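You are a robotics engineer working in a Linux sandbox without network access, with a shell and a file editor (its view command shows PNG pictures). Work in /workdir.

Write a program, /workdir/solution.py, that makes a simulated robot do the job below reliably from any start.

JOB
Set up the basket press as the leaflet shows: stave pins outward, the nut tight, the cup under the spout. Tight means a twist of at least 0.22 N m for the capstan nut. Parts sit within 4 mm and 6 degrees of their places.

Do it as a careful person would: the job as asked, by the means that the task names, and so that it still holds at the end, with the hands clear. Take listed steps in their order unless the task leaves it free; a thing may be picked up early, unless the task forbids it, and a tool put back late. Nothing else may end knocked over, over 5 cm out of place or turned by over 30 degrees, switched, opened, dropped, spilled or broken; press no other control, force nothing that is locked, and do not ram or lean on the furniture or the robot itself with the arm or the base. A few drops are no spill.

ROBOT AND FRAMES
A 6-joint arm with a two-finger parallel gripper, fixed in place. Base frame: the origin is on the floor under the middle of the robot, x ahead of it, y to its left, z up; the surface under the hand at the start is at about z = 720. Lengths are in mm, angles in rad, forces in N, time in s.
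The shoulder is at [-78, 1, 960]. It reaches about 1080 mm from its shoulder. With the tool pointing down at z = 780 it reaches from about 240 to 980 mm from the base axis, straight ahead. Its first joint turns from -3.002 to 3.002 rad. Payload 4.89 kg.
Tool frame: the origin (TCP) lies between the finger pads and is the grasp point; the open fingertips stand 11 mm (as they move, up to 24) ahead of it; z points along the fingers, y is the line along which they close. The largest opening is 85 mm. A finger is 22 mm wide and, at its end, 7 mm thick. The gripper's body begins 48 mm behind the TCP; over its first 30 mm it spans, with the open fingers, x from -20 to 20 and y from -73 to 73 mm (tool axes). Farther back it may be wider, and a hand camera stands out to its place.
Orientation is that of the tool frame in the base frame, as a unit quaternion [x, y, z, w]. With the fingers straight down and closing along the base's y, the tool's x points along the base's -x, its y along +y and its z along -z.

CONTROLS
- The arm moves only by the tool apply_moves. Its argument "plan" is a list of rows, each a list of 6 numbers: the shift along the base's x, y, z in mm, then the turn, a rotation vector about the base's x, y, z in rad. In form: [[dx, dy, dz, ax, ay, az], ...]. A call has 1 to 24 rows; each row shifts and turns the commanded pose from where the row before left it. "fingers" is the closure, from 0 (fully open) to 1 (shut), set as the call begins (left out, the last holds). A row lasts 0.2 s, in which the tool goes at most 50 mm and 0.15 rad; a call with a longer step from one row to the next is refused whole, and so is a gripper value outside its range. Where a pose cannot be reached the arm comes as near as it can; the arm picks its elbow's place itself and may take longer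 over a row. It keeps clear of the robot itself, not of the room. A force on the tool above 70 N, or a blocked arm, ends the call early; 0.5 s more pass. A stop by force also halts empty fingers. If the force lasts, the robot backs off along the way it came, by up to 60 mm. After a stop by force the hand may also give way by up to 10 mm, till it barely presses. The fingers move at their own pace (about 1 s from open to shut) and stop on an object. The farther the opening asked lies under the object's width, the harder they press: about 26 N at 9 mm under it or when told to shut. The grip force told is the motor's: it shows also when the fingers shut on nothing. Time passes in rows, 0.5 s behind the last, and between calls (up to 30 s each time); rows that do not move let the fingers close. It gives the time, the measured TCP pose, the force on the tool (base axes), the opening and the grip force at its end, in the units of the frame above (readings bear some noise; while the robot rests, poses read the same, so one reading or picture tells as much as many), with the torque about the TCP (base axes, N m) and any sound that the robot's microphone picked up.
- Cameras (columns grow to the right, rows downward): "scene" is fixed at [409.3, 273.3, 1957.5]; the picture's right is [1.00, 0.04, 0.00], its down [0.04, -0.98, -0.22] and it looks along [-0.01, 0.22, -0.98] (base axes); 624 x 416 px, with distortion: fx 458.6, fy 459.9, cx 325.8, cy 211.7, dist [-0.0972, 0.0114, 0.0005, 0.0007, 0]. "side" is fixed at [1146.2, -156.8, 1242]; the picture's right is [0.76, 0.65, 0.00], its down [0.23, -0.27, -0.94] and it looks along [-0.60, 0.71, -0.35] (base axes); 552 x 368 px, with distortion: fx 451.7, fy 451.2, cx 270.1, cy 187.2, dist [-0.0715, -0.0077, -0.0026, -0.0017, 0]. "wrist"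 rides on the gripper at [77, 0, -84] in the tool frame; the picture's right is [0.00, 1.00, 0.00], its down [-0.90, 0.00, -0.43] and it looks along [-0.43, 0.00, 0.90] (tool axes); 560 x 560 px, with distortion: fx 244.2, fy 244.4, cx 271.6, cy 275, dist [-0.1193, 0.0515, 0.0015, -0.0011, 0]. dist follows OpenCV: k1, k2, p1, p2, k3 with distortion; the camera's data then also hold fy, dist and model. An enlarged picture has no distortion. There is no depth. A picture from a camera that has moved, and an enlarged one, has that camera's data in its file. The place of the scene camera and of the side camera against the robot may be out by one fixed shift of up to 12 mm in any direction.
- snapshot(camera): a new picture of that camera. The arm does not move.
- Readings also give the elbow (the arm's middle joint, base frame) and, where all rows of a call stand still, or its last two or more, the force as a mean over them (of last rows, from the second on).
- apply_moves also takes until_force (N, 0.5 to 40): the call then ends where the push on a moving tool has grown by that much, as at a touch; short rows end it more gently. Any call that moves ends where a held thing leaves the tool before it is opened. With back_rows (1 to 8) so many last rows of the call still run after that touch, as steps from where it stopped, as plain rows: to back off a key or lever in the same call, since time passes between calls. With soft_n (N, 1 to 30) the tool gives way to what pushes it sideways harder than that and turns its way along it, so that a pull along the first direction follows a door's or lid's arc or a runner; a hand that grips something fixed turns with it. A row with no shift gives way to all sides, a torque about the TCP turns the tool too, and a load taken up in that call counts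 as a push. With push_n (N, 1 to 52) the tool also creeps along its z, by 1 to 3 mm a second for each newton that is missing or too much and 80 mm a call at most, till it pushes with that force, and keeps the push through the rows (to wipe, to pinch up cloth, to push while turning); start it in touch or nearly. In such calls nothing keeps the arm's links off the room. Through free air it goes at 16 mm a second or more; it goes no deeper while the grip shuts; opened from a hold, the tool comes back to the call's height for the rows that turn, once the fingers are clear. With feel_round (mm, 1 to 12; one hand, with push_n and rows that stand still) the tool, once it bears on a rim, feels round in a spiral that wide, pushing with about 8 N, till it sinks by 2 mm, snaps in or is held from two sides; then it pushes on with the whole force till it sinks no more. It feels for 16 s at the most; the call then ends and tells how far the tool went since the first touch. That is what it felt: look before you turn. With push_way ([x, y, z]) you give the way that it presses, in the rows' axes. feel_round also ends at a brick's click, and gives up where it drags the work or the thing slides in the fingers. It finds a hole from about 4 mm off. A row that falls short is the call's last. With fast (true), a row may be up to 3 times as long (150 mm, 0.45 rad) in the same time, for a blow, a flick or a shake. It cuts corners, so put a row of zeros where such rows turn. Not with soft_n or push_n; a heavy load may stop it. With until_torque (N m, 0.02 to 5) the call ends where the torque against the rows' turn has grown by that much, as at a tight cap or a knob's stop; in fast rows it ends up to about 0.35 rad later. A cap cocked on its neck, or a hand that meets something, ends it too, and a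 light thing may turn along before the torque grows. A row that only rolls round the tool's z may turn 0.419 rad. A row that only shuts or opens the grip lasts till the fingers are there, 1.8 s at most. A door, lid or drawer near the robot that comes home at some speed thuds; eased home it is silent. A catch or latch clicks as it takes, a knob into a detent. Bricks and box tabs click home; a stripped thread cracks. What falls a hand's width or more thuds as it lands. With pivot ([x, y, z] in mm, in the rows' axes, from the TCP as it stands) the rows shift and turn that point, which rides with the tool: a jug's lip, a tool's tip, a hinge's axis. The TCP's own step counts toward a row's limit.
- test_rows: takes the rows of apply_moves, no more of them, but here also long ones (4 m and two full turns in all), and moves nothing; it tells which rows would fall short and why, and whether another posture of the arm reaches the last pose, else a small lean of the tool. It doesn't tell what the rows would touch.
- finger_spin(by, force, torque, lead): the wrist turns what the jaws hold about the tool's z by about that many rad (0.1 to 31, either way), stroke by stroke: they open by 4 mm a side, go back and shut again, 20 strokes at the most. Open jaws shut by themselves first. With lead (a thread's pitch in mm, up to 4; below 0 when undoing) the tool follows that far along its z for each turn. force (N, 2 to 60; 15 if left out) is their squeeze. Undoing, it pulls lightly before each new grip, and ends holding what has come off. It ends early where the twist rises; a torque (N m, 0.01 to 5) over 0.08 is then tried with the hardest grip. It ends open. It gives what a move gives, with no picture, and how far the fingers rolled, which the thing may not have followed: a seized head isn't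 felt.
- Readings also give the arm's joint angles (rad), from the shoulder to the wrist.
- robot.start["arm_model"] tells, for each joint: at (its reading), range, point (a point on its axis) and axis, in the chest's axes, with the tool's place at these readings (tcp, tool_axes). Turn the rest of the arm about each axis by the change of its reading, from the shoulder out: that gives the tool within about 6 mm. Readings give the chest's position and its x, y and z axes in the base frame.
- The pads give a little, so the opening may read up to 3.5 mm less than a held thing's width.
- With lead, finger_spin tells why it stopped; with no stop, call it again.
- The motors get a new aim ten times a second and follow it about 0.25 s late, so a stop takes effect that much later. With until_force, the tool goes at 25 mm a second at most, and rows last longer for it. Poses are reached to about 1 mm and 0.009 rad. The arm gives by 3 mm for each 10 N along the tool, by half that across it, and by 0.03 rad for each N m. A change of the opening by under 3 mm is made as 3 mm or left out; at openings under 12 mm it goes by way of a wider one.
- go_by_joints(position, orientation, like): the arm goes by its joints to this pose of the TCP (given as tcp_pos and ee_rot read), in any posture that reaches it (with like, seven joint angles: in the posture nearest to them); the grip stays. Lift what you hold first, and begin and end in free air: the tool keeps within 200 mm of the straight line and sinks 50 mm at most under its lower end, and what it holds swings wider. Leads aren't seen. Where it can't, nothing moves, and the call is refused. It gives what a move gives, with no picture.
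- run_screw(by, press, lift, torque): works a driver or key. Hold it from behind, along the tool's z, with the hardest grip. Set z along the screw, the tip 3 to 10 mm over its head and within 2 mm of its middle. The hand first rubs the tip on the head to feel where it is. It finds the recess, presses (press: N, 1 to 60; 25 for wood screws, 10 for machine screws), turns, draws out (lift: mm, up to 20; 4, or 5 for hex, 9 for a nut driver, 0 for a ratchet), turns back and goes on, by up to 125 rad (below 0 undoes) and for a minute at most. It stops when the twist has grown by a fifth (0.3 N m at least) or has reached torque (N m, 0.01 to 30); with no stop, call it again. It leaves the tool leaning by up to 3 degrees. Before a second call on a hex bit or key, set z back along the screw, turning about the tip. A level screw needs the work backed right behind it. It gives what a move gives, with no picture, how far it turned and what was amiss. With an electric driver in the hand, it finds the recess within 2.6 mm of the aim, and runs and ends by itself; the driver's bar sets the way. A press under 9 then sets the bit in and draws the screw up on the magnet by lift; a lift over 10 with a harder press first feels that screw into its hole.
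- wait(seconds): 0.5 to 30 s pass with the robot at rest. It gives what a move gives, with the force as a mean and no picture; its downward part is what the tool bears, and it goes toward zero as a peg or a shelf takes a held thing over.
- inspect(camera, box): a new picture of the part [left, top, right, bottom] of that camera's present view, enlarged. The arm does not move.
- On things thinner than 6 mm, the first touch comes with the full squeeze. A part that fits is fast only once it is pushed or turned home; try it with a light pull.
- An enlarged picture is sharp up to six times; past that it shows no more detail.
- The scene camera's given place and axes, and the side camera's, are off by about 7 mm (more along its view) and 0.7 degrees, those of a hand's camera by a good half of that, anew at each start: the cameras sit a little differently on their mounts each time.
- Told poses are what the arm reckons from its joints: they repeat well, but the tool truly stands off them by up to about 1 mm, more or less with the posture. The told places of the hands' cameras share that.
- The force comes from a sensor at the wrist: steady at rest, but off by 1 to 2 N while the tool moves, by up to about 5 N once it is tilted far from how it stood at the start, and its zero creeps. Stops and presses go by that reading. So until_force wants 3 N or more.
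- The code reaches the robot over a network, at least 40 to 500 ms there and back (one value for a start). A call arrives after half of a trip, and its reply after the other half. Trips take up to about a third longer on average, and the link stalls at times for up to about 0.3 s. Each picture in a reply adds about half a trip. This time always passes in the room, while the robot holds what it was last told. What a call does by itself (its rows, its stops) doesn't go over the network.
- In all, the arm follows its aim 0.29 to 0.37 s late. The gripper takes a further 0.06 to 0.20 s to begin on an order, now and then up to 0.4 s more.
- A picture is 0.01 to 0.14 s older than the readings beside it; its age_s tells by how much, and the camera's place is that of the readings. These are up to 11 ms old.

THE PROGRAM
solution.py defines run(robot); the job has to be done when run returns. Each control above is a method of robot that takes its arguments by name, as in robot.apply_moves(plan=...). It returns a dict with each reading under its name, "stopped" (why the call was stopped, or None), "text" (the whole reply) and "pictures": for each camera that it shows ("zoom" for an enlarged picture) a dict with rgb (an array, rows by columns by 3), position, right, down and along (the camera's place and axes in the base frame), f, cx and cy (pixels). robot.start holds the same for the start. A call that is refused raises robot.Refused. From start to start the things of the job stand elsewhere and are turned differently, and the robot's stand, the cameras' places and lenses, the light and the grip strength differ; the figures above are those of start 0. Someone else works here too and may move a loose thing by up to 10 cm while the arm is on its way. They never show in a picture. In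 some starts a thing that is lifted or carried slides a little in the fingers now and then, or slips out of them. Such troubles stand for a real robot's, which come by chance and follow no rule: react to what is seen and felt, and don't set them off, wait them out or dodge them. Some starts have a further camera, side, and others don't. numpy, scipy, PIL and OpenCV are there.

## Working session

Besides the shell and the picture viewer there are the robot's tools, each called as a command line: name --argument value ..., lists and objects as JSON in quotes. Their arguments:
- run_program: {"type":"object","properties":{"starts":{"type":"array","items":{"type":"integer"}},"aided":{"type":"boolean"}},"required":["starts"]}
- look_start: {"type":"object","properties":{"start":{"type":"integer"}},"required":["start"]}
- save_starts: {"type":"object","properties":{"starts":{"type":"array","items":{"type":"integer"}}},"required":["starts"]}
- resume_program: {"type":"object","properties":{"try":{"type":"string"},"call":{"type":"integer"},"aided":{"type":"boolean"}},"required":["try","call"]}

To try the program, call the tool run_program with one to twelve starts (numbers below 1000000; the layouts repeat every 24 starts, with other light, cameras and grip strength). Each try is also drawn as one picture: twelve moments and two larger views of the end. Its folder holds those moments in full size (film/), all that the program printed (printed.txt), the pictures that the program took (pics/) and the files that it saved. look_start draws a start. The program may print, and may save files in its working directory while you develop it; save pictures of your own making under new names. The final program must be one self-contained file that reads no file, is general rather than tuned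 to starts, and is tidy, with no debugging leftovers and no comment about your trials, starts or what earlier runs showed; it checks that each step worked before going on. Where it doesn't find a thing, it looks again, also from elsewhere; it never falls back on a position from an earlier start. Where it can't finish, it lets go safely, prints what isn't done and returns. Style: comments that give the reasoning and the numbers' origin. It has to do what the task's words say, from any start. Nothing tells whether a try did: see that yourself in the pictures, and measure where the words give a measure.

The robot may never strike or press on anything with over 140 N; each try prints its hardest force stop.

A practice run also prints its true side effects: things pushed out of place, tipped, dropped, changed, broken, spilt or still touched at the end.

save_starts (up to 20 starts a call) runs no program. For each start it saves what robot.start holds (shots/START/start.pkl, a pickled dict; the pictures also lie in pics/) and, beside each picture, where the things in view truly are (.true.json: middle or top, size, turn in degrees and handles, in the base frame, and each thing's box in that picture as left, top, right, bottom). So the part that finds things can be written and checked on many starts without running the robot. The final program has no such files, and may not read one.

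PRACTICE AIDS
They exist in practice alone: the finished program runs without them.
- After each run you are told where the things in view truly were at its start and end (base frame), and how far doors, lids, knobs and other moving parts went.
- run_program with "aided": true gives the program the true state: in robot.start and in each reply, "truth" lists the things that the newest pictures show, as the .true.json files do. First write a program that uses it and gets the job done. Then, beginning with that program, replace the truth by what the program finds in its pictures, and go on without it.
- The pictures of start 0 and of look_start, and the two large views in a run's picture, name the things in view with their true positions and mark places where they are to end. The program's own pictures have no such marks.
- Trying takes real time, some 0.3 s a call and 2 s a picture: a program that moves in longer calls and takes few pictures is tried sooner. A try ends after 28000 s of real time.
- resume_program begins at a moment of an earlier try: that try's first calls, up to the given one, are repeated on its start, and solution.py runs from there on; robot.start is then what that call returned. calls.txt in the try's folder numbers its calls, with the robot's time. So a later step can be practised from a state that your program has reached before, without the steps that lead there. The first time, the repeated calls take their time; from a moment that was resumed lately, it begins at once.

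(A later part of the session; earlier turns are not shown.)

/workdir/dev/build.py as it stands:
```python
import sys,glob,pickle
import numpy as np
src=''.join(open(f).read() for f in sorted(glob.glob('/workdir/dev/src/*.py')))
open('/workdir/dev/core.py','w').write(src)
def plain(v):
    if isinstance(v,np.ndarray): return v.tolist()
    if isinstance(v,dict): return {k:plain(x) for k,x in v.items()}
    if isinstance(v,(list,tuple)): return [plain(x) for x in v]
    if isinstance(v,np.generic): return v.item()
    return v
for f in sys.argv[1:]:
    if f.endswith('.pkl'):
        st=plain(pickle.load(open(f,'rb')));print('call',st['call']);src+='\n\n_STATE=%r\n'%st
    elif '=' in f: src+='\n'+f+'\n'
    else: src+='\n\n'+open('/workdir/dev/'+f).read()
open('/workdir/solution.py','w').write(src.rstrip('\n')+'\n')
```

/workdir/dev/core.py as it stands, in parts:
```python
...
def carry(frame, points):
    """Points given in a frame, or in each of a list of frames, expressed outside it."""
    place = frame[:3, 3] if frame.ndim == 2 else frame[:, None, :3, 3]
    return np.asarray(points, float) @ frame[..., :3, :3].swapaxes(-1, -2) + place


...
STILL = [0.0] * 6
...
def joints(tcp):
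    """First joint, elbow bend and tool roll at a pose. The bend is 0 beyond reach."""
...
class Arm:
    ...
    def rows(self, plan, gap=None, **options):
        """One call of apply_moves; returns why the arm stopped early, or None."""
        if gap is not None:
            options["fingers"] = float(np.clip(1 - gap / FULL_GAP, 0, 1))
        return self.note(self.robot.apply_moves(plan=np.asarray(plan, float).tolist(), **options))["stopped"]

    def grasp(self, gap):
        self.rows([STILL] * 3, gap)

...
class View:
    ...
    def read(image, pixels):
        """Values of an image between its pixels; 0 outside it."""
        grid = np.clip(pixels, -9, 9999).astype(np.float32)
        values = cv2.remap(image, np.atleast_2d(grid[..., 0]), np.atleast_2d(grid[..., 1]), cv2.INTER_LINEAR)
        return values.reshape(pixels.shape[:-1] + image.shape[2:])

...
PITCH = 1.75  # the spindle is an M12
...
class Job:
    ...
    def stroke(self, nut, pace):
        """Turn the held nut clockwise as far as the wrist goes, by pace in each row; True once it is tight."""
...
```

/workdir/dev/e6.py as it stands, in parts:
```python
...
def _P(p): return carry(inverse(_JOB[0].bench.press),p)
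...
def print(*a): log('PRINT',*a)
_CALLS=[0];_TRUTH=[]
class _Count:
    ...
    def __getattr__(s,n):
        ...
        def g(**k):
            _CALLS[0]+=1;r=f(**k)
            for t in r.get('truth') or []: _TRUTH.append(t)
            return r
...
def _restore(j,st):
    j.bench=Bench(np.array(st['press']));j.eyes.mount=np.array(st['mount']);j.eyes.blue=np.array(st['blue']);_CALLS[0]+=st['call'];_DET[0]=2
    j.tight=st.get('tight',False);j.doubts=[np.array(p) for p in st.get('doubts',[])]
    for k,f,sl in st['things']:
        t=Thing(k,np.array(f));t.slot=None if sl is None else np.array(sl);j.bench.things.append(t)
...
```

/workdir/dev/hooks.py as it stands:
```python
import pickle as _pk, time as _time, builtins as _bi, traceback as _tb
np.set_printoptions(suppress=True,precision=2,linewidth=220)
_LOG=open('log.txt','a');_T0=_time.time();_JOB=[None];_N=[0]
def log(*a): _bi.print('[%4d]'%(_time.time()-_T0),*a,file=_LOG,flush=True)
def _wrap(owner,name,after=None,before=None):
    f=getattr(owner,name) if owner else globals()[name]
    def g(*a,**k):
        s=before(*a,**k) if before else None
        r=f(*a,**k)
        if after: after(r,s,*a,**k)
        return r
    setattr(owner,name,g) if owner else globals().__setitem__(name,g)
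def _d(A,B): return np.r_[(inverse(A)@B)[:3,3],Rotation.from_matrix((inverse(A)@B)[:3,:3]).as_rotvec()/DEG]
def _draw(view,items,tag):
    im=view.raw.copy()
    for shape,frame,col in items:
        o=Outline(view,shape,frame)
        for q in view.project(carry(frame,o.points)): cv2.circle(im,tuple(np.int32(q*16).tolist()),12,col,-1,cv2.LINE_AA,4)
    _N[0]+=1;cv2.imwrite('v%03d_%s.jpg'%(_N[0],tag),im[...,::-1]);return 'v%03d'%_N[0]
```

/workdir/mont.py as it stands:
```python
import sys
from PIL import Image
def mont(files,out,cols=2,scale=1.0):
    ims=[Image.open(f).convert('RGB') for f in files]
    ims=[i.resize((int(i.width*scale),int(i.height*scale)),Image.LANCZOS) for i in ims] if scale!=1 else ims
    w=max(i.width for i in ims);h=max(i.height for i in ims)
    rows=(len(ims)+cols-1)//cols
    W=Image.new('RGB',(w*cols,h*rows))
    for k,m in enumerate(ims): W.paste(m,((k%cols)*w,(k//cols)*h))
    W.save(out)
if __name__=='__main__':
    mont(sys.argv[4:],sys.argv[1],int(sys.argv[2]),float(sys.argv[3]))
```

View /workdir/runs/017_start0/film.png

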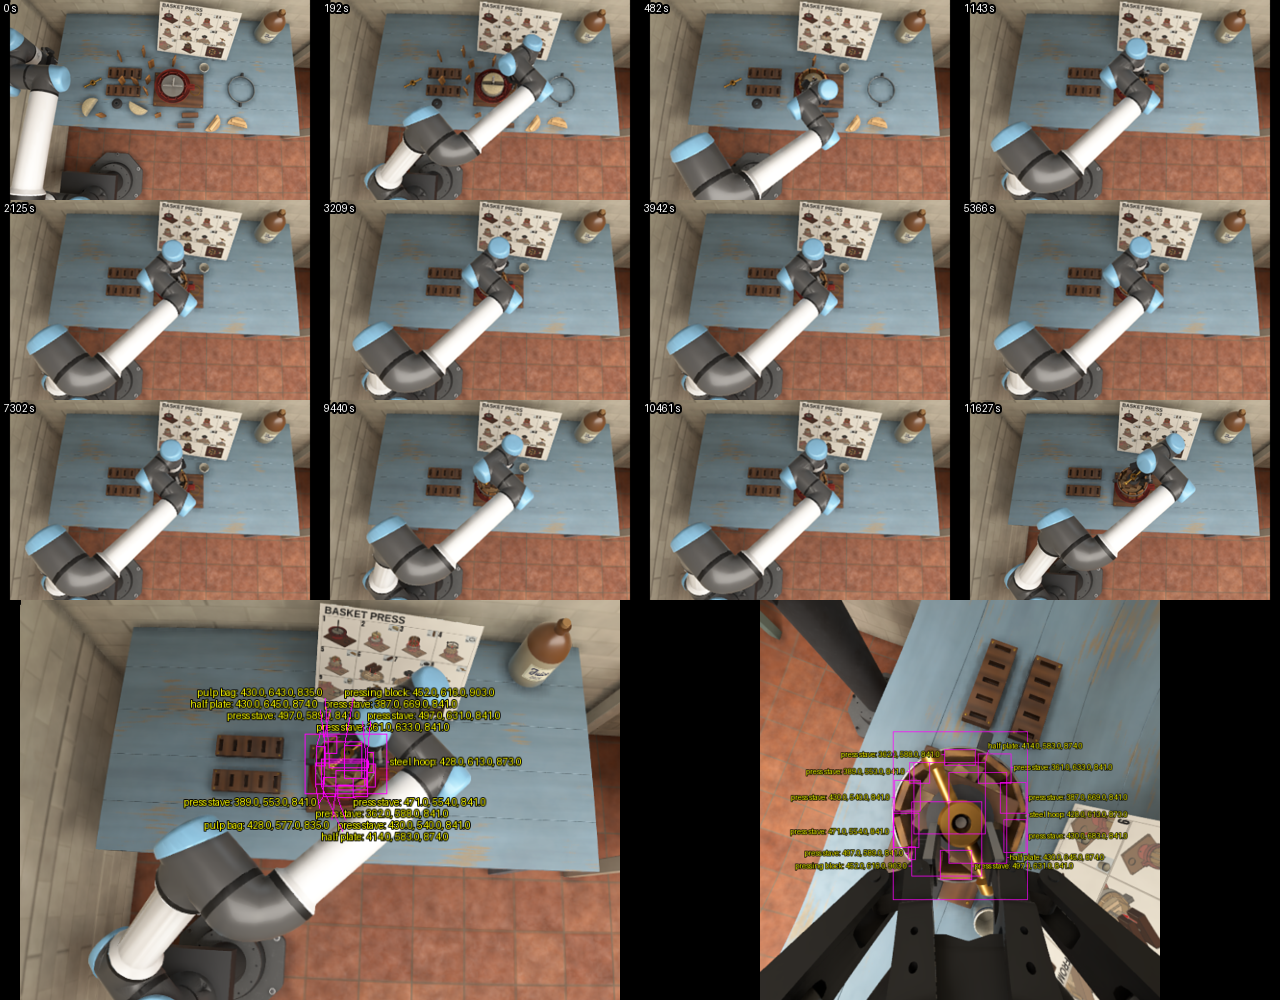

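```bash
cd /workdir/runs/017_start0
sed -n 250,330p log.txt | cut -c1-250; grep -n "stroke" log.txt | head -30
```

```text
[ 723] STEP nut call 504 t 817.9
[ 723] PICK nut [-460.5    19.13   13.5 ] tilt 0 lean 0 pad [ 0.  0. 21.] w 32 48 call 504
[ 726]    fit nut moved [-0.06 -0.28  0.    0.   -0.    0.04] score 0.77 v076
[ 731]      rows t=831 3 0 {} -> [-460.88   18.92   34.8 ] F [-0.07  0.19 -0.03] T [-0.01, -0.05, 0.0] gap 32.0 
[ 733]   INSERT [ -0.   0. 218.] 105 call 512
[ 741]    load ok [ 0.   -0.71 -0.    0.27  0.    0.16] v077
[ 744]    load ok [ 0.   -0.09  0.    0.01  0.    0.03] v078
[ 745]    press [ 0.18  0.05 -0.06]
[ 747]    lower 19.8 F [ 0.  -0.2 -2.2]
[ 749]      rows t=846 13 None {'until_force': 4} -> [ -0.52  -0.58 262.1 ] F [ 0.3  0.1 -3.1] T [-0.03, 0.0, -0.04] gap 32.0 stopped in row 7: touch
[ 749]    lower 9.4 F [ 0.3  0.1 -3.1]
[ 752]    fit nut moved [-0.4   0.17  0.   -0.   -0.   -0.16] score 0.64 v079
[ 752] STEP screw call 526 t 850.8
[ 756]      rows t=857 3 0 {} -> [ -0.62   0.42 261.9 ] F [-2.44 -0.9   0.08] T [0.03, -0.06, 0.0] gap 32.0 
[ 762]      rows t=863 24 None {'until_torque': 0.12} -> [ -0.82  -1.98 260.9 ] F [-3.43 -9.17 -0.61] T [-0.17, 0.25, 0.03] gap 32.0 
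[ 762]    stroke False [  0.27  -0.28 226.05  -0.     0.   104.99]
[ 772]      rows t=878 3 0 {} -> [  0.08   0.22 260.1 ] F [ 0.17 -0.08 -0.11] T [0.02, 0.01, -0.02] gap 32.0 
[ 778]      rows t=883 24 None {'until_torque': 0.12} -> [ -0.52  -2.08 259.3 ] F [-2.52 -7.82 -0.03] T [-0.02, 0.19, 0.02] gap 32.0 
[ 778]    stroke False [ -0.02  -0.06 225.2   -0.     0.    63.17]
[ 787]      rows t=899 3 0 {} -> [ -0.22  -0.58 260.2 ] F [-0.24  0.04  0.09] T [0.07, 0.05, 0.02] gap 32.0 
[ 792]      rows t=904 24 None {'until_torque': 0.12} -> [ -0.32  -1.28 259.3 ] F [ 0.13 -3.66 -0.07] T [0.0, 0.0, 0.03] gap 32.0 
[ 792]    stroke False [  0.12  -0.14 223.89  -0.     0.    63.06]
[ 801]      rows t=918 3 0 {} -> [  0.08   0.22 259.3 ] F [ 0.25 -0.49  0.01] T [0.07, 0.01, 0.0] gap 32.0 
[ 806]      rows t=924 24 None {'until_torque': 0.12} -> [ -0.62  -1.88 258.3 ] F [-2.26 -6.2  -0.23] T [-0.14, -0.03, 0.02] gap 32.0 
[ 806]    stroke False [  0.    -0.15 223.51  -0.     0.    63.48]
[ 815]      rows t=938 3 0 {} -> [ -0.02  -0.18 258.5 ] F [-0.74 -0.84  0.03] T [-0.02, -0.08, 0.01] gap 32.0 
[ 821]      rows t=943 24 None {'until_torque': 0.12} -> [ -0.82  -1.48 257.8 ] F [-2.6  -6.46  1.68] T [-0.07, 0.19, 0.03] gap 32.0 
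[ 821]    stroke False [  0.1   -0.17 222.64  -0.     0.    62.76]
[ 830]      rows t=958 3 0 {} -> [  0.58   0.62 257.7 ] F [-0.16  0.98  1.12] T [0.11, -0.03, -0.02] gap 32.0 
[ 836]      rows t=963 24 None {'until_torque': 0.12} -> [ -1.12  -2.58 256.9 ] F [-3.48 -9.18  0.82] T [-0.1, 0.16, 0.02] gap 32.0 
[ 836]    stroke False [  0.01   0.07 221.6   -0.     0.    62.91]
[ 846]      rows t=978 3 0 {} -> [  0.38   0.42 256.4 ] F [-0.64  0.12  0.36] T [0.17, 0.14, -0.01] gap 32.0 
[ 852]      rows t=983 24 None {'until_torque': 0.12} -> [ -0.92  -1.88 255.8 ] F [-3.41 -9.9  -0.12] T [-0.08, 0.2, 0.02] gap 32.0 
[ 852]    stroke False [ -0.1   -0.18 220.96  -0.     0.    63.11]
[ 863]      rows t=998 3 0 {} -> [ -0.02  -0.38 255.5 ] F [-0.36 -0.06 -0.41] T [0.07, 0.13, -0.02] gap 32.0 
[ 869]      rows t=1004 24 None {'until_torque': 0.12} -> [ -0.72  -1.48 254.6 ] F [-2.42 -6.5  -0.26] T [-0.02, 0.12, 0.04] gap 32.0 
[ 869]    stroke False [  0.06  -0.13 219.9   -0.     0.    62.68]
[ 880]      rows t=1018 3 0 {} -> [  0.18   0.32 254.8 ] F [ 0.49 -0.67 -0.07] T [0.07, 0.02, 0.0] gap 32.0 
[ 886]      rows t=1023 24 None {'until_torque': 0.12} -> [  0.88  -1.08 254.4 ] F [ 2.4  -3.51 -0.49] T [0.11, -0.04, 0.04] gap 32.0 
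[ 893]      rows t=1029 24 None {'until_torque': 0.12} -> [ -0.32  -2.18 254.  ] F [-0.16 -6.39 -0.28] T [-0.04, 0.08, 0.0] gap 32.0 
[ 901]      rows t=1034 24 None {'until_torque': 0.12} -> [ -0.82  -1.88 253.9 ] F [-2.22 -6.08 -0.29] T [-0.12, 0.13, 0.02] gap 32.0 
[ 901]    stroke False [ -0.09  -0.23 219.17  -0.     0.    62.92]
[ 911]      rows t=1048 3 0 {} -> [  0.18  -0.28 253.7 ] F [ 1.69 -1.09 -0.2 ] T [0.0, -0.18, 0.03] gap 32.0 
[ 918]      rows t=1054 24 None {'until_torque': 0.12} -> [  0.28  -1.08 253.2 ] F [ 3.67 -3.46 -0.17] T [-0.04, -0.05, 0.05] gap 32.0 
[ 925]      rows t=1059 24 None {'until_torque': 0.12} -> [ -0.32  -1.38 253.  ] F [ 0.31 -6.65 -0.17] T [-0.08, -0.23, -0.02] gap 32.0 
[ 931]      rows t=1065 24 None {'until_torque': 0.12} -> [ -0.52  -1.08 252.9 ] F [ 0.7  -6.29 -0.18] T [-0.02, 0.01, 0.03] gap 32.0 
[ 931]    stroke False [ -0.17   0.08 218.16  -0.     0.    63.97]
[ 941]      rows t=1080 3 0 {} -> [  0.38   0.52 253.3 ] F [ 1.2  -0.72 -0.03] T [0.05, -0.1, 0.04] gap 32.0 
[ 948]      rows t=1085 24 None {'until_torque': 0.12} -> [  1.18  -1.28 252.8 ] F [ 1.92 -5.56  0.58] T [-0.27, -0.12, 0.01] gap 32.0 
[ 955]      rows t=1090 24 None {'until_torque': 0.12} -> [ -0.32  -2.38 252.5 ] F [-0.9  -9.25  1.76] T [-0.15, 0.07, 0.04] gap 32.0 
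[ 961]      rows t=1096 24 None {'until_torque': 0.12} -> [ -1.02  -2.08 252.1 ] F [ -2.93 -10.09   1.65] T [-0.03, 0.27, -0.01] gap 32.0 
[ 961]    stroke False [  0.09  -0.03 217.22  -0.     0.    64.11]
[ 972]      rows t=1111 3 0 {} -> [  0.08  -0.48 252.2 ] F [-0.69  0.31 -0.07] T [-0.03, -0.14, 0.03] gap 32.0 
[ 980]      rows t=1116 24 None {'until_torque': 0.12} -> [  0.48  -1.08 251.8 ] F [-0.7  -4.19  0.16] T [-0.06, 0.04, 0.04] gap 32.0 
[ 991]      rows t=1122 24 None {'until_torque': 0.12} -> [ -0.42  -0.68 251.8 ] F [-3.7  -3.84 -0.41] T [0.1, 0.01, -0.05] gap 30.8 
[ 995]      rows t=1124 24 None {'until_torque': 0.12} -> [ -0.42  -0.68 252.  ] F [-1.3 -1.3 -0.1] T [0.12, -0.1, -0.14] gap 29.6 stopped in row 7: the torque grew by the amount asked; the commanded pose is now the measured one
[ 997]      rows t=1125 24 None {'until_torque': 0.12} -> [ -0.42  -0.68 252.  ] F [-0.8 -0.8  0.2] T [0.02, 0.04, -0.14] gap 29.6 stopped in row 3: the torque grew by the amount asked; the commanded pose is now the measured one
[ 999]      rows t=1126 24 None {'until_torque': 0.12} -> [ -0.42  -0.68 252.  ] F [ 0.5 -0.1 -0.7] T [0.19, -0.04, -0.15] gap 29.6 stopped in row 3: the torque grew by the amount asked; the commanded pose is now the measured one
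[1001]      rows t=1128 24 None {'until_torque': 0.12} -> [ -0.42  -0.68 252.  ] F [-0.9 -1.2  0.1] T [0.14, -0.12, -0.17] gap 29.6 stopped in row 3: the torque grew by the amount asked; the commanded pose is now the measured one
[1004]      rows t=1128 24 None {'until_torque': 0.12} -> [ -0.42  -0.68 252.  ] F [-0.8 -1.2  0.6] T [0.08, 0.0, -0.1] gap 29.6 stopped in row 3: the torque grew by the amount asked; the commanded pose is now the measured one
[1006]      rows t=1130 24 None {'until_torque': 0.12} -> [ -0.32  -0.68 252.  ] F [ 0.  -0.3 -0.5] T [0.15, -0.08, -0.17] gap 29.6 stopped in row 3: the torque grew by the amount asked; the commanded pose is now the measured one
[1008]      rows t=1131 24 None {'until_torque': 0.12} -> [ -0.32  -0.68 252.  ] F [ 0.2  0.1 -0.2] T [0.12, -0.18, -0.11] gap 29.6 stopped in row 3: the torque grew by the amount asked; the commanded pose is now the measured one
[1011]      rows t=1132 24 None {'until_torque': 0.12} -> [ -0.32  -0.68 252.  ] F [ 0.1 -0.2 -0.2] T [0.12, -0.05, -0.1] gap 29.6 stopped in row 3: the torque grew by the amount asked; the commanded pose is now the measured one
[1014]      rows t=1133 24 None {'until_torque': 0.12} -> [ -0.32  -0.68 252.  ] F [-0.3 -0.7  0.1] T [0.07, -0.15, -0.11] gap 29.6 stopped in row 3: the torque grew by the amount asked; the commanded pose is now the measured one
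[1016]      rows t=1134 24 None {'until_torque': 0.12} -> [ -0.32  -0.68 252.  ] F [ 0.2 -0.4 -0.1] T [0.19, -0.04, -0.13] gap 29.6 stopped in row 3: the torque grew by the amount asked; the commanded pose is now the measured one
[1019]      rows t=1135 24 None {'until_torque': 0.12} -> [ -0.32  -0.68 252.  ] F [ 0.3 -0.4  0.1] T [0.01, 0.13, -0.17] gap 29.6 stopped in row 3: the torque grew by the amount asked; the commanded pose is now the measured one
[1021]      rows t=1136 24 None {'until_torque': 0.12} -> [ -0.32  -0.68 252.  ] F [ 0.4 -0.6 -0.3] T [0.09, 0.0, -0.17] gap 29.6 stopped in row 3: the torque grew by the amount asked; the commanded pose is now the measured one
[1024]      rows t=1137 24 None {'until_torque': 0.12} -> [ -0.32  -0.68 252.  ] F [ 0.  -0.3 -0.2] T [0.05, -0.05, -0.2] gap 29.6 stopped in row 3: the torque grew by the amount asked; the commanded pose is now the measured one
[1027]      rows t=1138 24 None {'until_torque': 0.12} -> [ -0.32  -0.68 252.  ] F [ 0.4 -0.3  0. ] T [-0.03, 0.04, -0.08] gap 29.6 stopped in row 3: the torque grew by the amount asked; the commanded pose is now the measured one
[1029]      rows t=1139 24 None {'until_torque': 0.12} -> [ -0.32  -0.68 252.  ] F [ 0.6 -0.3 -0.3] T [0.11, -0.05, -0.12] gap 29.6 stopped in row 3: the torque grew by the amount asked; the commanded pose is now the measured one
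[1031]      rows t=1140 24 None {'until_torque': 0.12} -> [ -0.32  -0.68 252.  ] F [ 0.6 -0.5 -0.4] T [0.2, 0.08, -0.1] gap 29.6 stopped in row 3: the torque grew by the amount asked; the commanded pose is now the measured one
[1033]      rows t=1141 24 None {'until_torque': 0.12} -> [ -0.32  -0.68 252.  ] F [-0.6 -1.1  0.1] T [0.16, 0.13, 0.0] gap 29.6 stopped in row 3: the torque grew by the amount asked; the commanded pose is now the measured one
[1035]      rows t=1142 24 None {'until_torque': 0.12} -> [ -0.32  -0.68 252.  ] F [ 0.5 -0.5 -0.6] T [0.2, 0.05, -0.09] gap 29.6 stopped in row 3: the torque grew by the amount asked; the commanded pose is now the measured one
[1037]      rows t=1143 24 None {'until_torque': 0.12} -> [ -0.32  -0.68 252.  ] F [-0.3 -0.8 -0.2] T [0.11, -0.21, -0.01] gap 29.6 stopped in row 3: the torque grew by the amount asked; the commanded pose is now the measured one
[1039]      rows t=1144 24 None {'until_torque': 0.12} -> [ -0.32  -0.68 252.  ] F [-0.2 -1.1 -0.4] T [0.22, 0.01, -0.06] gap 29.6 stopped in row 3: the torque grew by the amount asked; the commanded pose is now the measured one
[1041]      rows t=1145 24 None {'until_torque': 0.12} -> [ -0.32  -0.68 252.  ] F [-0.8 -0.8 -0.3] T [0.15, 0.03, -0.01] gap 29.6 stopped in row 3: the torque grew by the amount asked; the commanded pose is now the measured one
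[1044]      rows t=1146 24 None {'until_torque': 0.12} -> [ -0.32  -0.68 252.  ] F [ 0.1 -1.  -0.3] T [0.22, -0.03, -0.09] gap 29.6 stopped in row 3: the torque grew by the amount asked; the commanded pose is now the measured one
[1046]      rows t=1147 24 None {'until_torque': 0.12} -> [ -0.32  -0.68 252.  ] F [ 0.5 -0.9 -0.2] T [0.08, -0.1, -0.07] gap 29.6 stopped in row 3: the torque grew by the amount asked; the commanded pose is now the measured one
[1048]      rows t=1148 24 None {'until_torque': 0.12} -> [ -0.32  -0.68 252.  ] F [ 0.2 -0.5 -0.2] T [0.21, 0.14, -0.04] gap 29.6 stopped in row 3: the torque grew by the amount asked; the commanded pose is now the measured one
[1049]      rows t=1149 24 None {'until_torque': 0.12} -> [ -0.32  -0.68 252.  ] F [-0.6 -0.6 -0.1] T [0.07, -0.2, 0.01] gap 29.6 stopped in row 3: the torque grew by the amount asked; the commanded pose is now the measured one
[1051]      rows t=1150 24 None {'until_torque': 0.12} -> [ -0.32  -0.68 252.  ] F [-0.8 -1.  -0.2] T [0.09, -0.22, 0.02] gap 29.6 stopped in row 3: the torque grew by the amount asked; the commanded pose is now the measured one
265:[ 762]    stroke False [  0.27  -0.28 226.05  -0.     0.   104.99]
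268:[ 778]    stroke False [ -0.02  -0.06 225.2   -0.     0.    63.17]
271:[ 792]    stroke False [  0.12  -0.14 223.89  -0.     0.    63.06]
274:[ 806]    stroke False [  0.    -0.15 223.51  -0.     0.    63.48]
277:[ 821]    stroke False [  0.1   -0.17 222.64  -0.     0.    62.76]
280:[ 836]    stroke False [  0.01   0.07 221.6   -0.     0.    62.91]
283:[ 852]    stroke False [ -0.1   -0.18 220.96  -0.     0.    63.11]
286:[ 869]    stroke False [  0.06  -0.13 219.9   -0.     0.    62.68]
291:[ 901]    stroke False [ -0.09  -0.23 219.17  -0.     0.    62.92]
296:[ 931]    stroke False [ -0.17   0.08 218.16  -0.     0.    63.97]
301:[ 961]    stroke False [  0.09  -0.03 217.22  -0.     0.    64.11]
568:[1722]    stroke False [ -0.07  -0.2  216.57  -0.     0.    63.8 ]
4329:[8270]    stroke False [  0.04  -0.25 215.79  -0.     0.    87.51]
5534:[10657]    stroke False [ -0.13  -0.22 216.5   -0.    -0.    51.65]
7444:[14521]    stroke False [  0.18   0.05 216.43  -0.    -0.    49.13]
8361:[17189]    stroke False [  0.04  -0.21 216.61  -0.    -0.    47.08]
10536:[23570]    stroke False [  0.06  -0.11 215.85  -0.    -0.    44.39]
```

```bash
cd /workdir/runs/017_start0; ls | grep -v "^v" | tr '\n' ' '; awk 'NR>=605 && NR<=640' calls.txt | cut -c1-160; cd ../../dev; python3 - <<'EOF'
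p='e6.py';s=open(p).read()
s=s.replace("            _CALLS[0]+=1;r=f(**k)\n","            if _time.time()-_T0>_LIMIT[0]: raise RuntimeError('dev time guard')\n            _CALLS[0]+=1;r=f(**k)\n")
s=s.replace("_CALLS=[0];_TRUTH=[]","_CALLS=[0];_TRUTH=[];_LIMIT=[4200]")
open(p,'w').write(s)
EOF
```

```text
calls.txt film film.png log.txt pics printed.txt solution.py state_0053_bag.pkl state_0076_bag.pkl state_0099_stave.pkl state_0122_stave.pkl state_0149_stave.pkl state_0175_stave.pkl state_0199_stave.pkl state_0221_stave.pkl state_0247_stave.pkl state_0270_stave.pkl state_0292_stave.pkl state_0325_stave.pkl state_0341_stave.pkl state_0364_hoop.pkl state_0385_plate.pkl state_0409_plate.pkl state_0434_block.pkl state_0458_block.pkl state_0481_disc.pkl state_0504_nut.pkl state_0526_screw.pkl 605 1028.7 s apply_moves
606 1034.1 s apply_moves
607 1036.0 s apply_moves
608 1037.4 s apply_moves
609 1037.5 s inspect
610 1043.2 s apply_moves
611 1044.3 s apply_moves
612 1045.9 s apply_moves
613 1046.8 s apply_moves
614 1048.4 s apply_moves
615 1053.9 s apply_moves
616 1059.3 s apply_moves
617 1065.0 s apply_moves
618 1067.0 s apply_moves
619 1068.5 s apply_moves
620 1068.5 s inspect
621 1074.3 s apply_moves
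622 1075.3 s apply_moves
623 1077.0 s apply_moves
624 1077.8 s apply_moves
625 1079.5 s apply_moves
626 1084.9 s apply_moves
627 1090.3 s apply_moves
628 1095.8 s apply_moves
629 1098.1 s apply_moves
630 1099.5 s apply_moves
631 1099.6 s inspect
632 1105.3 s apply_moves
633 1106.3 s apply_moves
634 1108.0 s apply_moves
635 1108.9 s apply_moves
636 1110.7 s apply_moves
637 1116.2 s apply_moves
638 1122.4 s apply_moves
639 1124.4 s apply_moves
640 1125.4 s apply_moves
```

```bash
cd /workdir/dev; cat > e10.py <<'EOF'
def run(robot):
    j=Job(_Count(robot));_restore(j,_STATE);arm=j.arm
    def say(tag):
        log(tag,'roll %.3f'%joints(arm.tcp)[2],_P(arm.tcp[:3,3]),'F',arm.force,'T',np.round(arm.torque,3).tolist(),'gap',arm.gap,'grip',arm.reply['grip_force'],arm.reply.get('sound'))
    log(robot.start['text']);log(list(robot.start))
    nut=next(t for t in j.bench.things if t.kind=='nut')
    def look(tag):
        v=j.eyes.look(carry(j.bench.press,[0,0,215]),70);cv2.imwrite('n_%s.jpg'%tag,v.raw[...,::-1])
    say('start');look('a')
    for k in range(70):
        step=0.04
        arm.rows([[0,0,-PITCH*step/2/(2*np.pi),0,0,-step/2]]*2+[STILL]*2);say(k)
        if k%10==9: look(str(k))
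        if abs(arm.torque[2])>0.6 or joints(arm.tcp)[2]>2.9: break
    look('end');log(arm.reply['text'])
    arm.grasp(46);say('open');look('open')
EOF
python3 build.py hooks.py e6.py ../runs/017_start0/state_0526_screw.pkl e10.py
```

```text
call 526
```

resume_program --try "017_start0" --call 637

```text
start 0: the program ran to its end; ended at 1187 s after 56 calls; force stops 0; side effects: none; picture: runs/018_start0/film.png
truly, at the start (base frame, mm): press stave middle [252.0, 820.0, 769.0], turned 85.0 degrees; press stave middle [357.0, 455.0, 769.0], turned 23.0 degrees; press stave middle [286.0, 585.0, 769.0], turned -53.0 degrees; press stave middle [115.0, 783.0, 769.0], turned 106.0 degrees; press stave middle [430.0, 769.0, 769.0], turned 69.0 degrees; press stave middle [48.0, 440.0, 769.0], turned 17.0 degrees; press stave middle [289.0, 652.0, 769.0], turned 57.0 degrees; press stave middle [302.0, 748.0, 769.0], turned 33.0 degrees; press stave middle [222.0, 639.0, 769.0], turned -25.0 degrees; press stave middle [142.0, 640.0, 769.0], turned 53.0 degrees; steel hoop middle [831.0, 629.0, 729.0], turned 85.0 degrees; pulp bag middle [-39.0, 493.0, 745.0], turned 61.0 degrees; half plate middle [675.0, 417.0, 734.0], turned -126.0 degrees; pressing block middle [514.0, 406.0, 735.0], turned 93.0 degrees; pulp bag middle [236.0, 480.0, 745.0], turned 154.0 degrees; half plate middle [808.0, 442.0, 734.0], turned -12.0 degrees
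truly, at the end (base frame, mm): press stave middle [363.0, 632.0, 841.0], turned 72.0 degrees; press stave middle [472.0, 667.0, 841.0], turned -36.0 degrees; press stave middle [431.0, 681.0, 841.0], turned 0.0 degrees; press stave middle [389.0, 553.0, 841.0], turned 144.0 degrees; press stave middle [472.0, 552.0, 841.0], turned -144.0 degrees; press stave middle [497.0, 632.0, 841.0], turned -72.0 degrees; press stave middle [363.0, 588.0, 841.0], turned 108.0 degrees; press stave middle [431.0, 540.0, 841.0], turned 180.0 degrees; press stave middle [497.0, 589.0, 841.0], turned -108.0 degrees; press stave middle [389.0, 667.0, 841.0], turned 36.0 degrees; steel hoop middle [430.0, 610.0, 873.0], turned -180.0 degrees; pulp bag middle [430.0, 577.0, 835.0], turned 179.0 degrees; half plate middle [429.0, 644.0, 874.0], turned 0.0 degrees; pressing block middle [452.0, 611.0, 903.0], turned 0.0 degrees; pulp bag middle [430.0, 643.0, 835.0], turned 1.0 degrees; half plate middle [431.0, 577.0, 874.0], turned 180.0 degrees
```

```bash
cd /workdir/runs/018_start0; cut -c1-200 log.txt; cat ../../dev/mont.py 2>/dev/null | head -5; ls
```

```text
[1001] t: 1116.2
tcp_pos: [430.9, 609.6, 971.5]
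ee_rot: [0.101, 0.995, -0.001, -0.001]
force: [-0.3, -3.7, -0.3]
mean force: [-0.7, -4.19, 0.16]
torque: [-0.06, 0.04, 0.04]
finger_gap: 32.0
grip_force: 25.8
joint angles: [0.836, 0.557, 0.0, 1.292, 1.847, 1.571, 1.038]
elbow: [205.1, 170.9, 1320.9]
joints allow a turn about the tool's z of: [1.92, -4.014]
chest position: [-0.0, -0.2, 960.0]
chest axes: [[1.0, 0.0, 0.0], [0.0, 1.0, 0.0001], [0.0, -0.0001, 1.0]]
[1001] ['stopped', 'text', 't', 'tcp_pos', 'ee_rot', 'force', 'mean force', 'torque', 'finger_gap', 'grip_force', 'joint angles', 'elbow', "joints allow a turn about the tool's z of", 'chest position'
[1001] start roll 1.037 [  0.58  -1.18 251.5 ] F [-0.7  -4.19  0.16] T [-0.06, 0.04, 0.04] gap 32.0 grip 25.8 None
[1004] 0 roll 1.076 [  0.58  -1.18 251.5 ] F [-0.58 -4.44  0.42] T [0.22, -0.05, 0.03] gap 32.0 grip 26.0 None
[1005] 1 roll 1.115 [  0.58  -1.18 251.5 ] F [-0.76 -4.44  0.43] T [-0.04, 0.07, 0.03] gap 32.0 grip 25.4 None
[1007] 2 roll 1.162 [  0.58  -1.18 251.5 ] F [-0.17 -3.44 -0.3 ] T [0.2, -0.06, 0.03] gap 32.0 grip 26.6 None
[1009] 3 roll 1.200 [  0.58  -1.28 251.4 ] F [-0.6  -4.08  0.25] T [0.17, -0.06, 0.05] gap 32.0 grip 26.1 None
[1011] 4 roll 1.241 [  0.48  -1.28 251.4 ] F [-0.3  -3.68  0.15] T [-0.03, -0.07, 0.03] gap 32.0 grip 25.7 None
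[1013] 5 roll 1.278 [  0.48  -1.28 251.5 ] F [-0.62 -4.14 -0.1 ] T [0.16, -0.08, 0.01] gap 32.0 grip 25.5 None
[1015] 6 roll 1.316 [  0.58  -1.28 251.5 ] F [-0.32 -4.72 -0.26] T [0.3, -0.15, 0.03] gap 32.0 grip 25.8 None
[1017] 7 roll 1.356 [  0.58  -1.38 251.5 ] F [-0.64 -4.44 -0.32] T [-0.19, 0.11, 0.03] gap 32.0 grip 25.9 None
[1019] 8 roll 1.402 [  0.48  -1.38 251.5 ] F [-0.28 -3.65 -0.12] T [0.01, -0.09, 0.01] gap 32.0 grip 25.6 None
[1021] 9 roll 1.437 [  0.48  -1.38 251.5 ] F [-0.5  -4.24 -0.41] T [0.06, -0.01, 0.02] gap 32.0 grip 25.4 None
[1023] 10 roll 1.477 [  0.48  -1.48 251.5 ] F [-1.13 -4.73 -0.13] T [0.24, -0.22, 0.03] gap 32.0 grip 25.6 None
[1025] 11 roll 1.524 [  0.38  -1.48 251.5 ] F [-0.48 -4.41 -0.49] T [0.19, -0.07, 0.02] gap 32.0 grip 25.9 None
[1027] 12 roll 1.559 [  0.38  -1.48 251.5 ] F [-0.71 -4.71 -0.19] T [-0.1, 0.14, 0.05] gap 32.0 grip 26.2 None
[1029] 13 roll 1.599 [  0.28  -1.48 251.5 ] F [-0.53 -3.68 -0.33] T [-0.05, -0.08, 0.04] gap 32.0 grip 26.3 None
[1031] 14 roll 1.639 [  0.28  -1.48 251.5 ] F [-1.33 -6.74 -0.5 ] T [-0.12, -0.02, 0.03] gap 32.0 grip 25.6 None
[1033] 15 roll 1.682 [  0.28  -1.58 251.5 ] F [-0.19 -4.02  0.05] T [-0.21, 0.14, 0.01] gap 32.0 grip 25.0 None
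[1035] 16 roll 1.719 [  0.28  -1.58 251.5 ] F [-0.04 -3.66 -0.05] T [-0.13, 0.03, 0.04] gap 32.0 grip 25.8 None
[1038] 17 roll 1.763 [  0.18  -1.58 251.5 ] F [-1.17 -5.83 -0.25] T [-0.05, -0.11, 0.04] gap 32.0 grip 25.9 None
[1040] 18 roll 1.801 [  0.18  -1.58 251.5 ] F [-0.49 -4.72 -0.47] T [-0.04, 0.01, 0.01] gap 32.0 grip 25.7 None
[1043] 19 roll 1.843 [ -0.22  -1.28 251.8 ] F [-1.27 -6.91  0.01] T [0.07, -0.25, 0.02] gap 32.0 grip 25.6 None
[1046] 20 roll 1.878 [ -0.22  -1.38 251.8 ] F [-0.56 -4.51 -0.06] T [-0.05, 0.08, 0.02] gap 32.0 grip 26.2 None
[1050] 21 roll 1.927 [ -0.22  -1.28 251.8 ] F [-0.72 -4.37  0.14] T [0.02, 0.04, 0.01] gap 32.0 grip 25.7 None
[1053] 22 roll 1.966 [ -0.22  -1.28 251.8 ] F [-0.61 -3.96 -0.99] T [0.07, -0.17, -0.03] gap 32.0 grip 25.5 None
[1057] 23 roll 2.001 [ -0.32  -1.28 251.8 ] F [-0.34 -4.34 -0.52] T [-0.06, 0.06, 0.05] gap 32.0 grip 25.7 None
[1060] 24 roll 2.037 [ -0.32  -1.28 251.8 ] F [-0.61 -4.13 -0.18] T [-0.06, 0.08, 0.07] gap 32.0 grip 25.6 None
[1063] 25 roll 2.082 [ -0.32  -1.28 251.8 ] F [-0.14 -4.1  -0.38] T [-0.12, 0.11, 0.05] gap 32.0 grip 25.6 None
[1066] 26 roll 2.118 [ -0.32  -1.08 251.8 ] F [-3.25 -5.12 -0.38] T [0.02, 0.13, 0.1] gap 32.0 grip 26.1 None
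[1069] 27 roll 2.160 [ -0.32  -0.68 251.7 ] F [-2.99 -3.61 -0.56] T [0.09, -0.1, 0.07] gap 31.6 grip 25.4 None
[1072] 28 roll 2.205 [ -0.32   0.12 251.5 ] F [-3.08 -2.95 -0.07] T [-0.03, 0.11, 0.04] gap 31.6 grip 25.9 None
[1076] 29 roll 2.237 [ -0.32   0.62 251.6 ] F [-3.01 -0.64 -0.17] T [0.08, -0.07, 0.07] gap 31.3 grip 25.2 None
[1080] 30 roll 2.286 [ -0.32   0.22 251.6 ] F [-2.43  0.46 -0.34] T [0.0, 0.12, -0.01] gap 31.3 grip 25.5 None
[1083] 31 roll 2.322 [ -0.32   0.42 251.8 ] F [-2.91  0.03 -0.04] T [0.04, -0.02, 0.0] gap 30.8 grip 25.8 None
[1086] 32 roll 2.368 [ -0.32   0.02 251.7 ] F [-3.18 -0.48 -0.42] T [0.05, -0.06, -0.09] gap 30.4 grip 26.0 None
[1089] 33 roll 2.410 [ -0.32  -0.18 251.6 ] F [-3.57 -2.22 -0.19] T [0.11, 0.0, -0.11] gap 29.6 grip 26.3 None
[1093] 34 roll 2.436 [ -0.22  -0.18 251.6 ] F [-3.86 -1.71 -0.27] T [0.06, -0.1, 0.08] gap 29.6 grip 25.5 None
[1096] 35 roll 2.476 [ -0.22  -0.28 251.6 ] F [-3.5  -1.7  -0.28] T [0.15, -0.07, 0.09] gap 29.6 grip 26.1 None
[1099] 36 roll 2.523 [ -0.12  -0.28 251.6 ] F [-3.68 -1.31 -0.06] T [-0.07, -0.02, 0.17] gap 29.6 grip 25.7 None
[1103] 37 roll 2.556 [ -0.22  -0.28 251.6 ] F [-2.67 -1.14 -0.42] T [0.02, -0.16, 0.2] gap 29.6 grip 26.2 None
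[1107] 38 roll 2.595 [ -0.22  -0.28 251.6 ] F [-3.36 -1.45 -0.08] T [0.03, -0.11, 0.24] gap 29.6 grip 25.4 None
[1110] 39 roll 2.639 [ -0.12  -0.28 251.6 ] F [-0.98 -0.44 -0.28] T [0.07, -0.09, 0.31] gap 29.6 grip 25.5 None
[1114] 40 roll 2.673 [ -0.12  -0.38 251.6 ] F [-0.28 -0.79 -0.21] T [0.06, -0.23, 0.34] gap 29.6 grip 26.3 None
[1118] 41 roll 2.714 [ -0.12  -0.38 251.6 ] F [ 0.28 -0.94 -0.23] T [0.18, 0.13, 0.42] gap 29.6 grip 26.0 None
[1122] 42 roll 2.750 [ -0.12  -0.38 251.6 ] F [-0.27 -4.24  0.24] T [0.05, -0.13, 0.45] gap 29.6 grip 26.1 None
[1125] 43 roll 2.794 [  0.08  -0.08 251.6 ] F [ 0.62 -0.97 -0.67] T [0.23, 0.14, 0.41] gap 29.9 grip 25.9 None
[1129] 44 roll 2.830 [  0.08  -0.18 251.5 ] F [ 0.68 -1.07 -0.48] T [-0.09, -0.1, 0.35] gap 30.4 grip 25.8 None
[1132] 45 roll 2.875 [  0.08  -0.18 251.5 ] F [ 0.33 -0.86 -0.34] T [0.13, 0.09, 0.35] gap 30.8 grip 25.4 None
[1135] 46 roll 2.912 [  0.08  -0.08 251.5 ] F [ 0.24 -0.1  -0.53] T [0.02, -0.02, 0.33] gap 30.8 grip 25.8 None
[1136] t: 1184.9
tcp_pos: [430.4, 610.7, 971.5]
ee_rot: [0.861, 0.508, -0.001, -0.001]
force: [0.4, -0.3, -0.5]
mean force: [0.24, -0.1, -0.53]
torque: [0.02, -0.02, 0.33]
finger_gap: 30.8
grip_force: 25.8
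joint angles: [0.836, 0.555, 0.0, 1.292, 1.848, 1.569, 2.911]
elbow: [205.2, 171.1, 1320.9]
joints allow a turn about the tool's z of: [0.0, -5.934]
chest position: [-0.0, -0.1, 960.0]
chest axes: [[1.0, 0.0, 0.0], [0.0, 1.0, 0.0], [0.0, 0.0, 1.0]]
[1138] open roll 2.926 [  0.18  -0.08 251.5 ] F [-0.06 -0.25 -0.33] T [0.02, -0.03, -0.01] gap 46.4 grip 0.0 None
calls.txt
film
film.png
log.txt
n_19.jpg
n_29.jpg
n_39.jpg
n_9.jpg
n_a.jpg
n_end.jpg
n_open.jpg
pics
printed.txt
solution.py
```

```bash
cd /workdir/runs/018_start0; python3 -c "
import cv2,numpy as np
ims=[cv2.resize(cv2.imread('n_%s.jpg'%n),(430,430),interpolation=cv2.INTER_AREA) for n in ('a','19','29','39','end','open')]
cv2.imwrite('/tmp/a.png',np.vstack([np.hstack(ims[:3]),np.hstack(ims[3:])]))"
```

```text
(no output)
```

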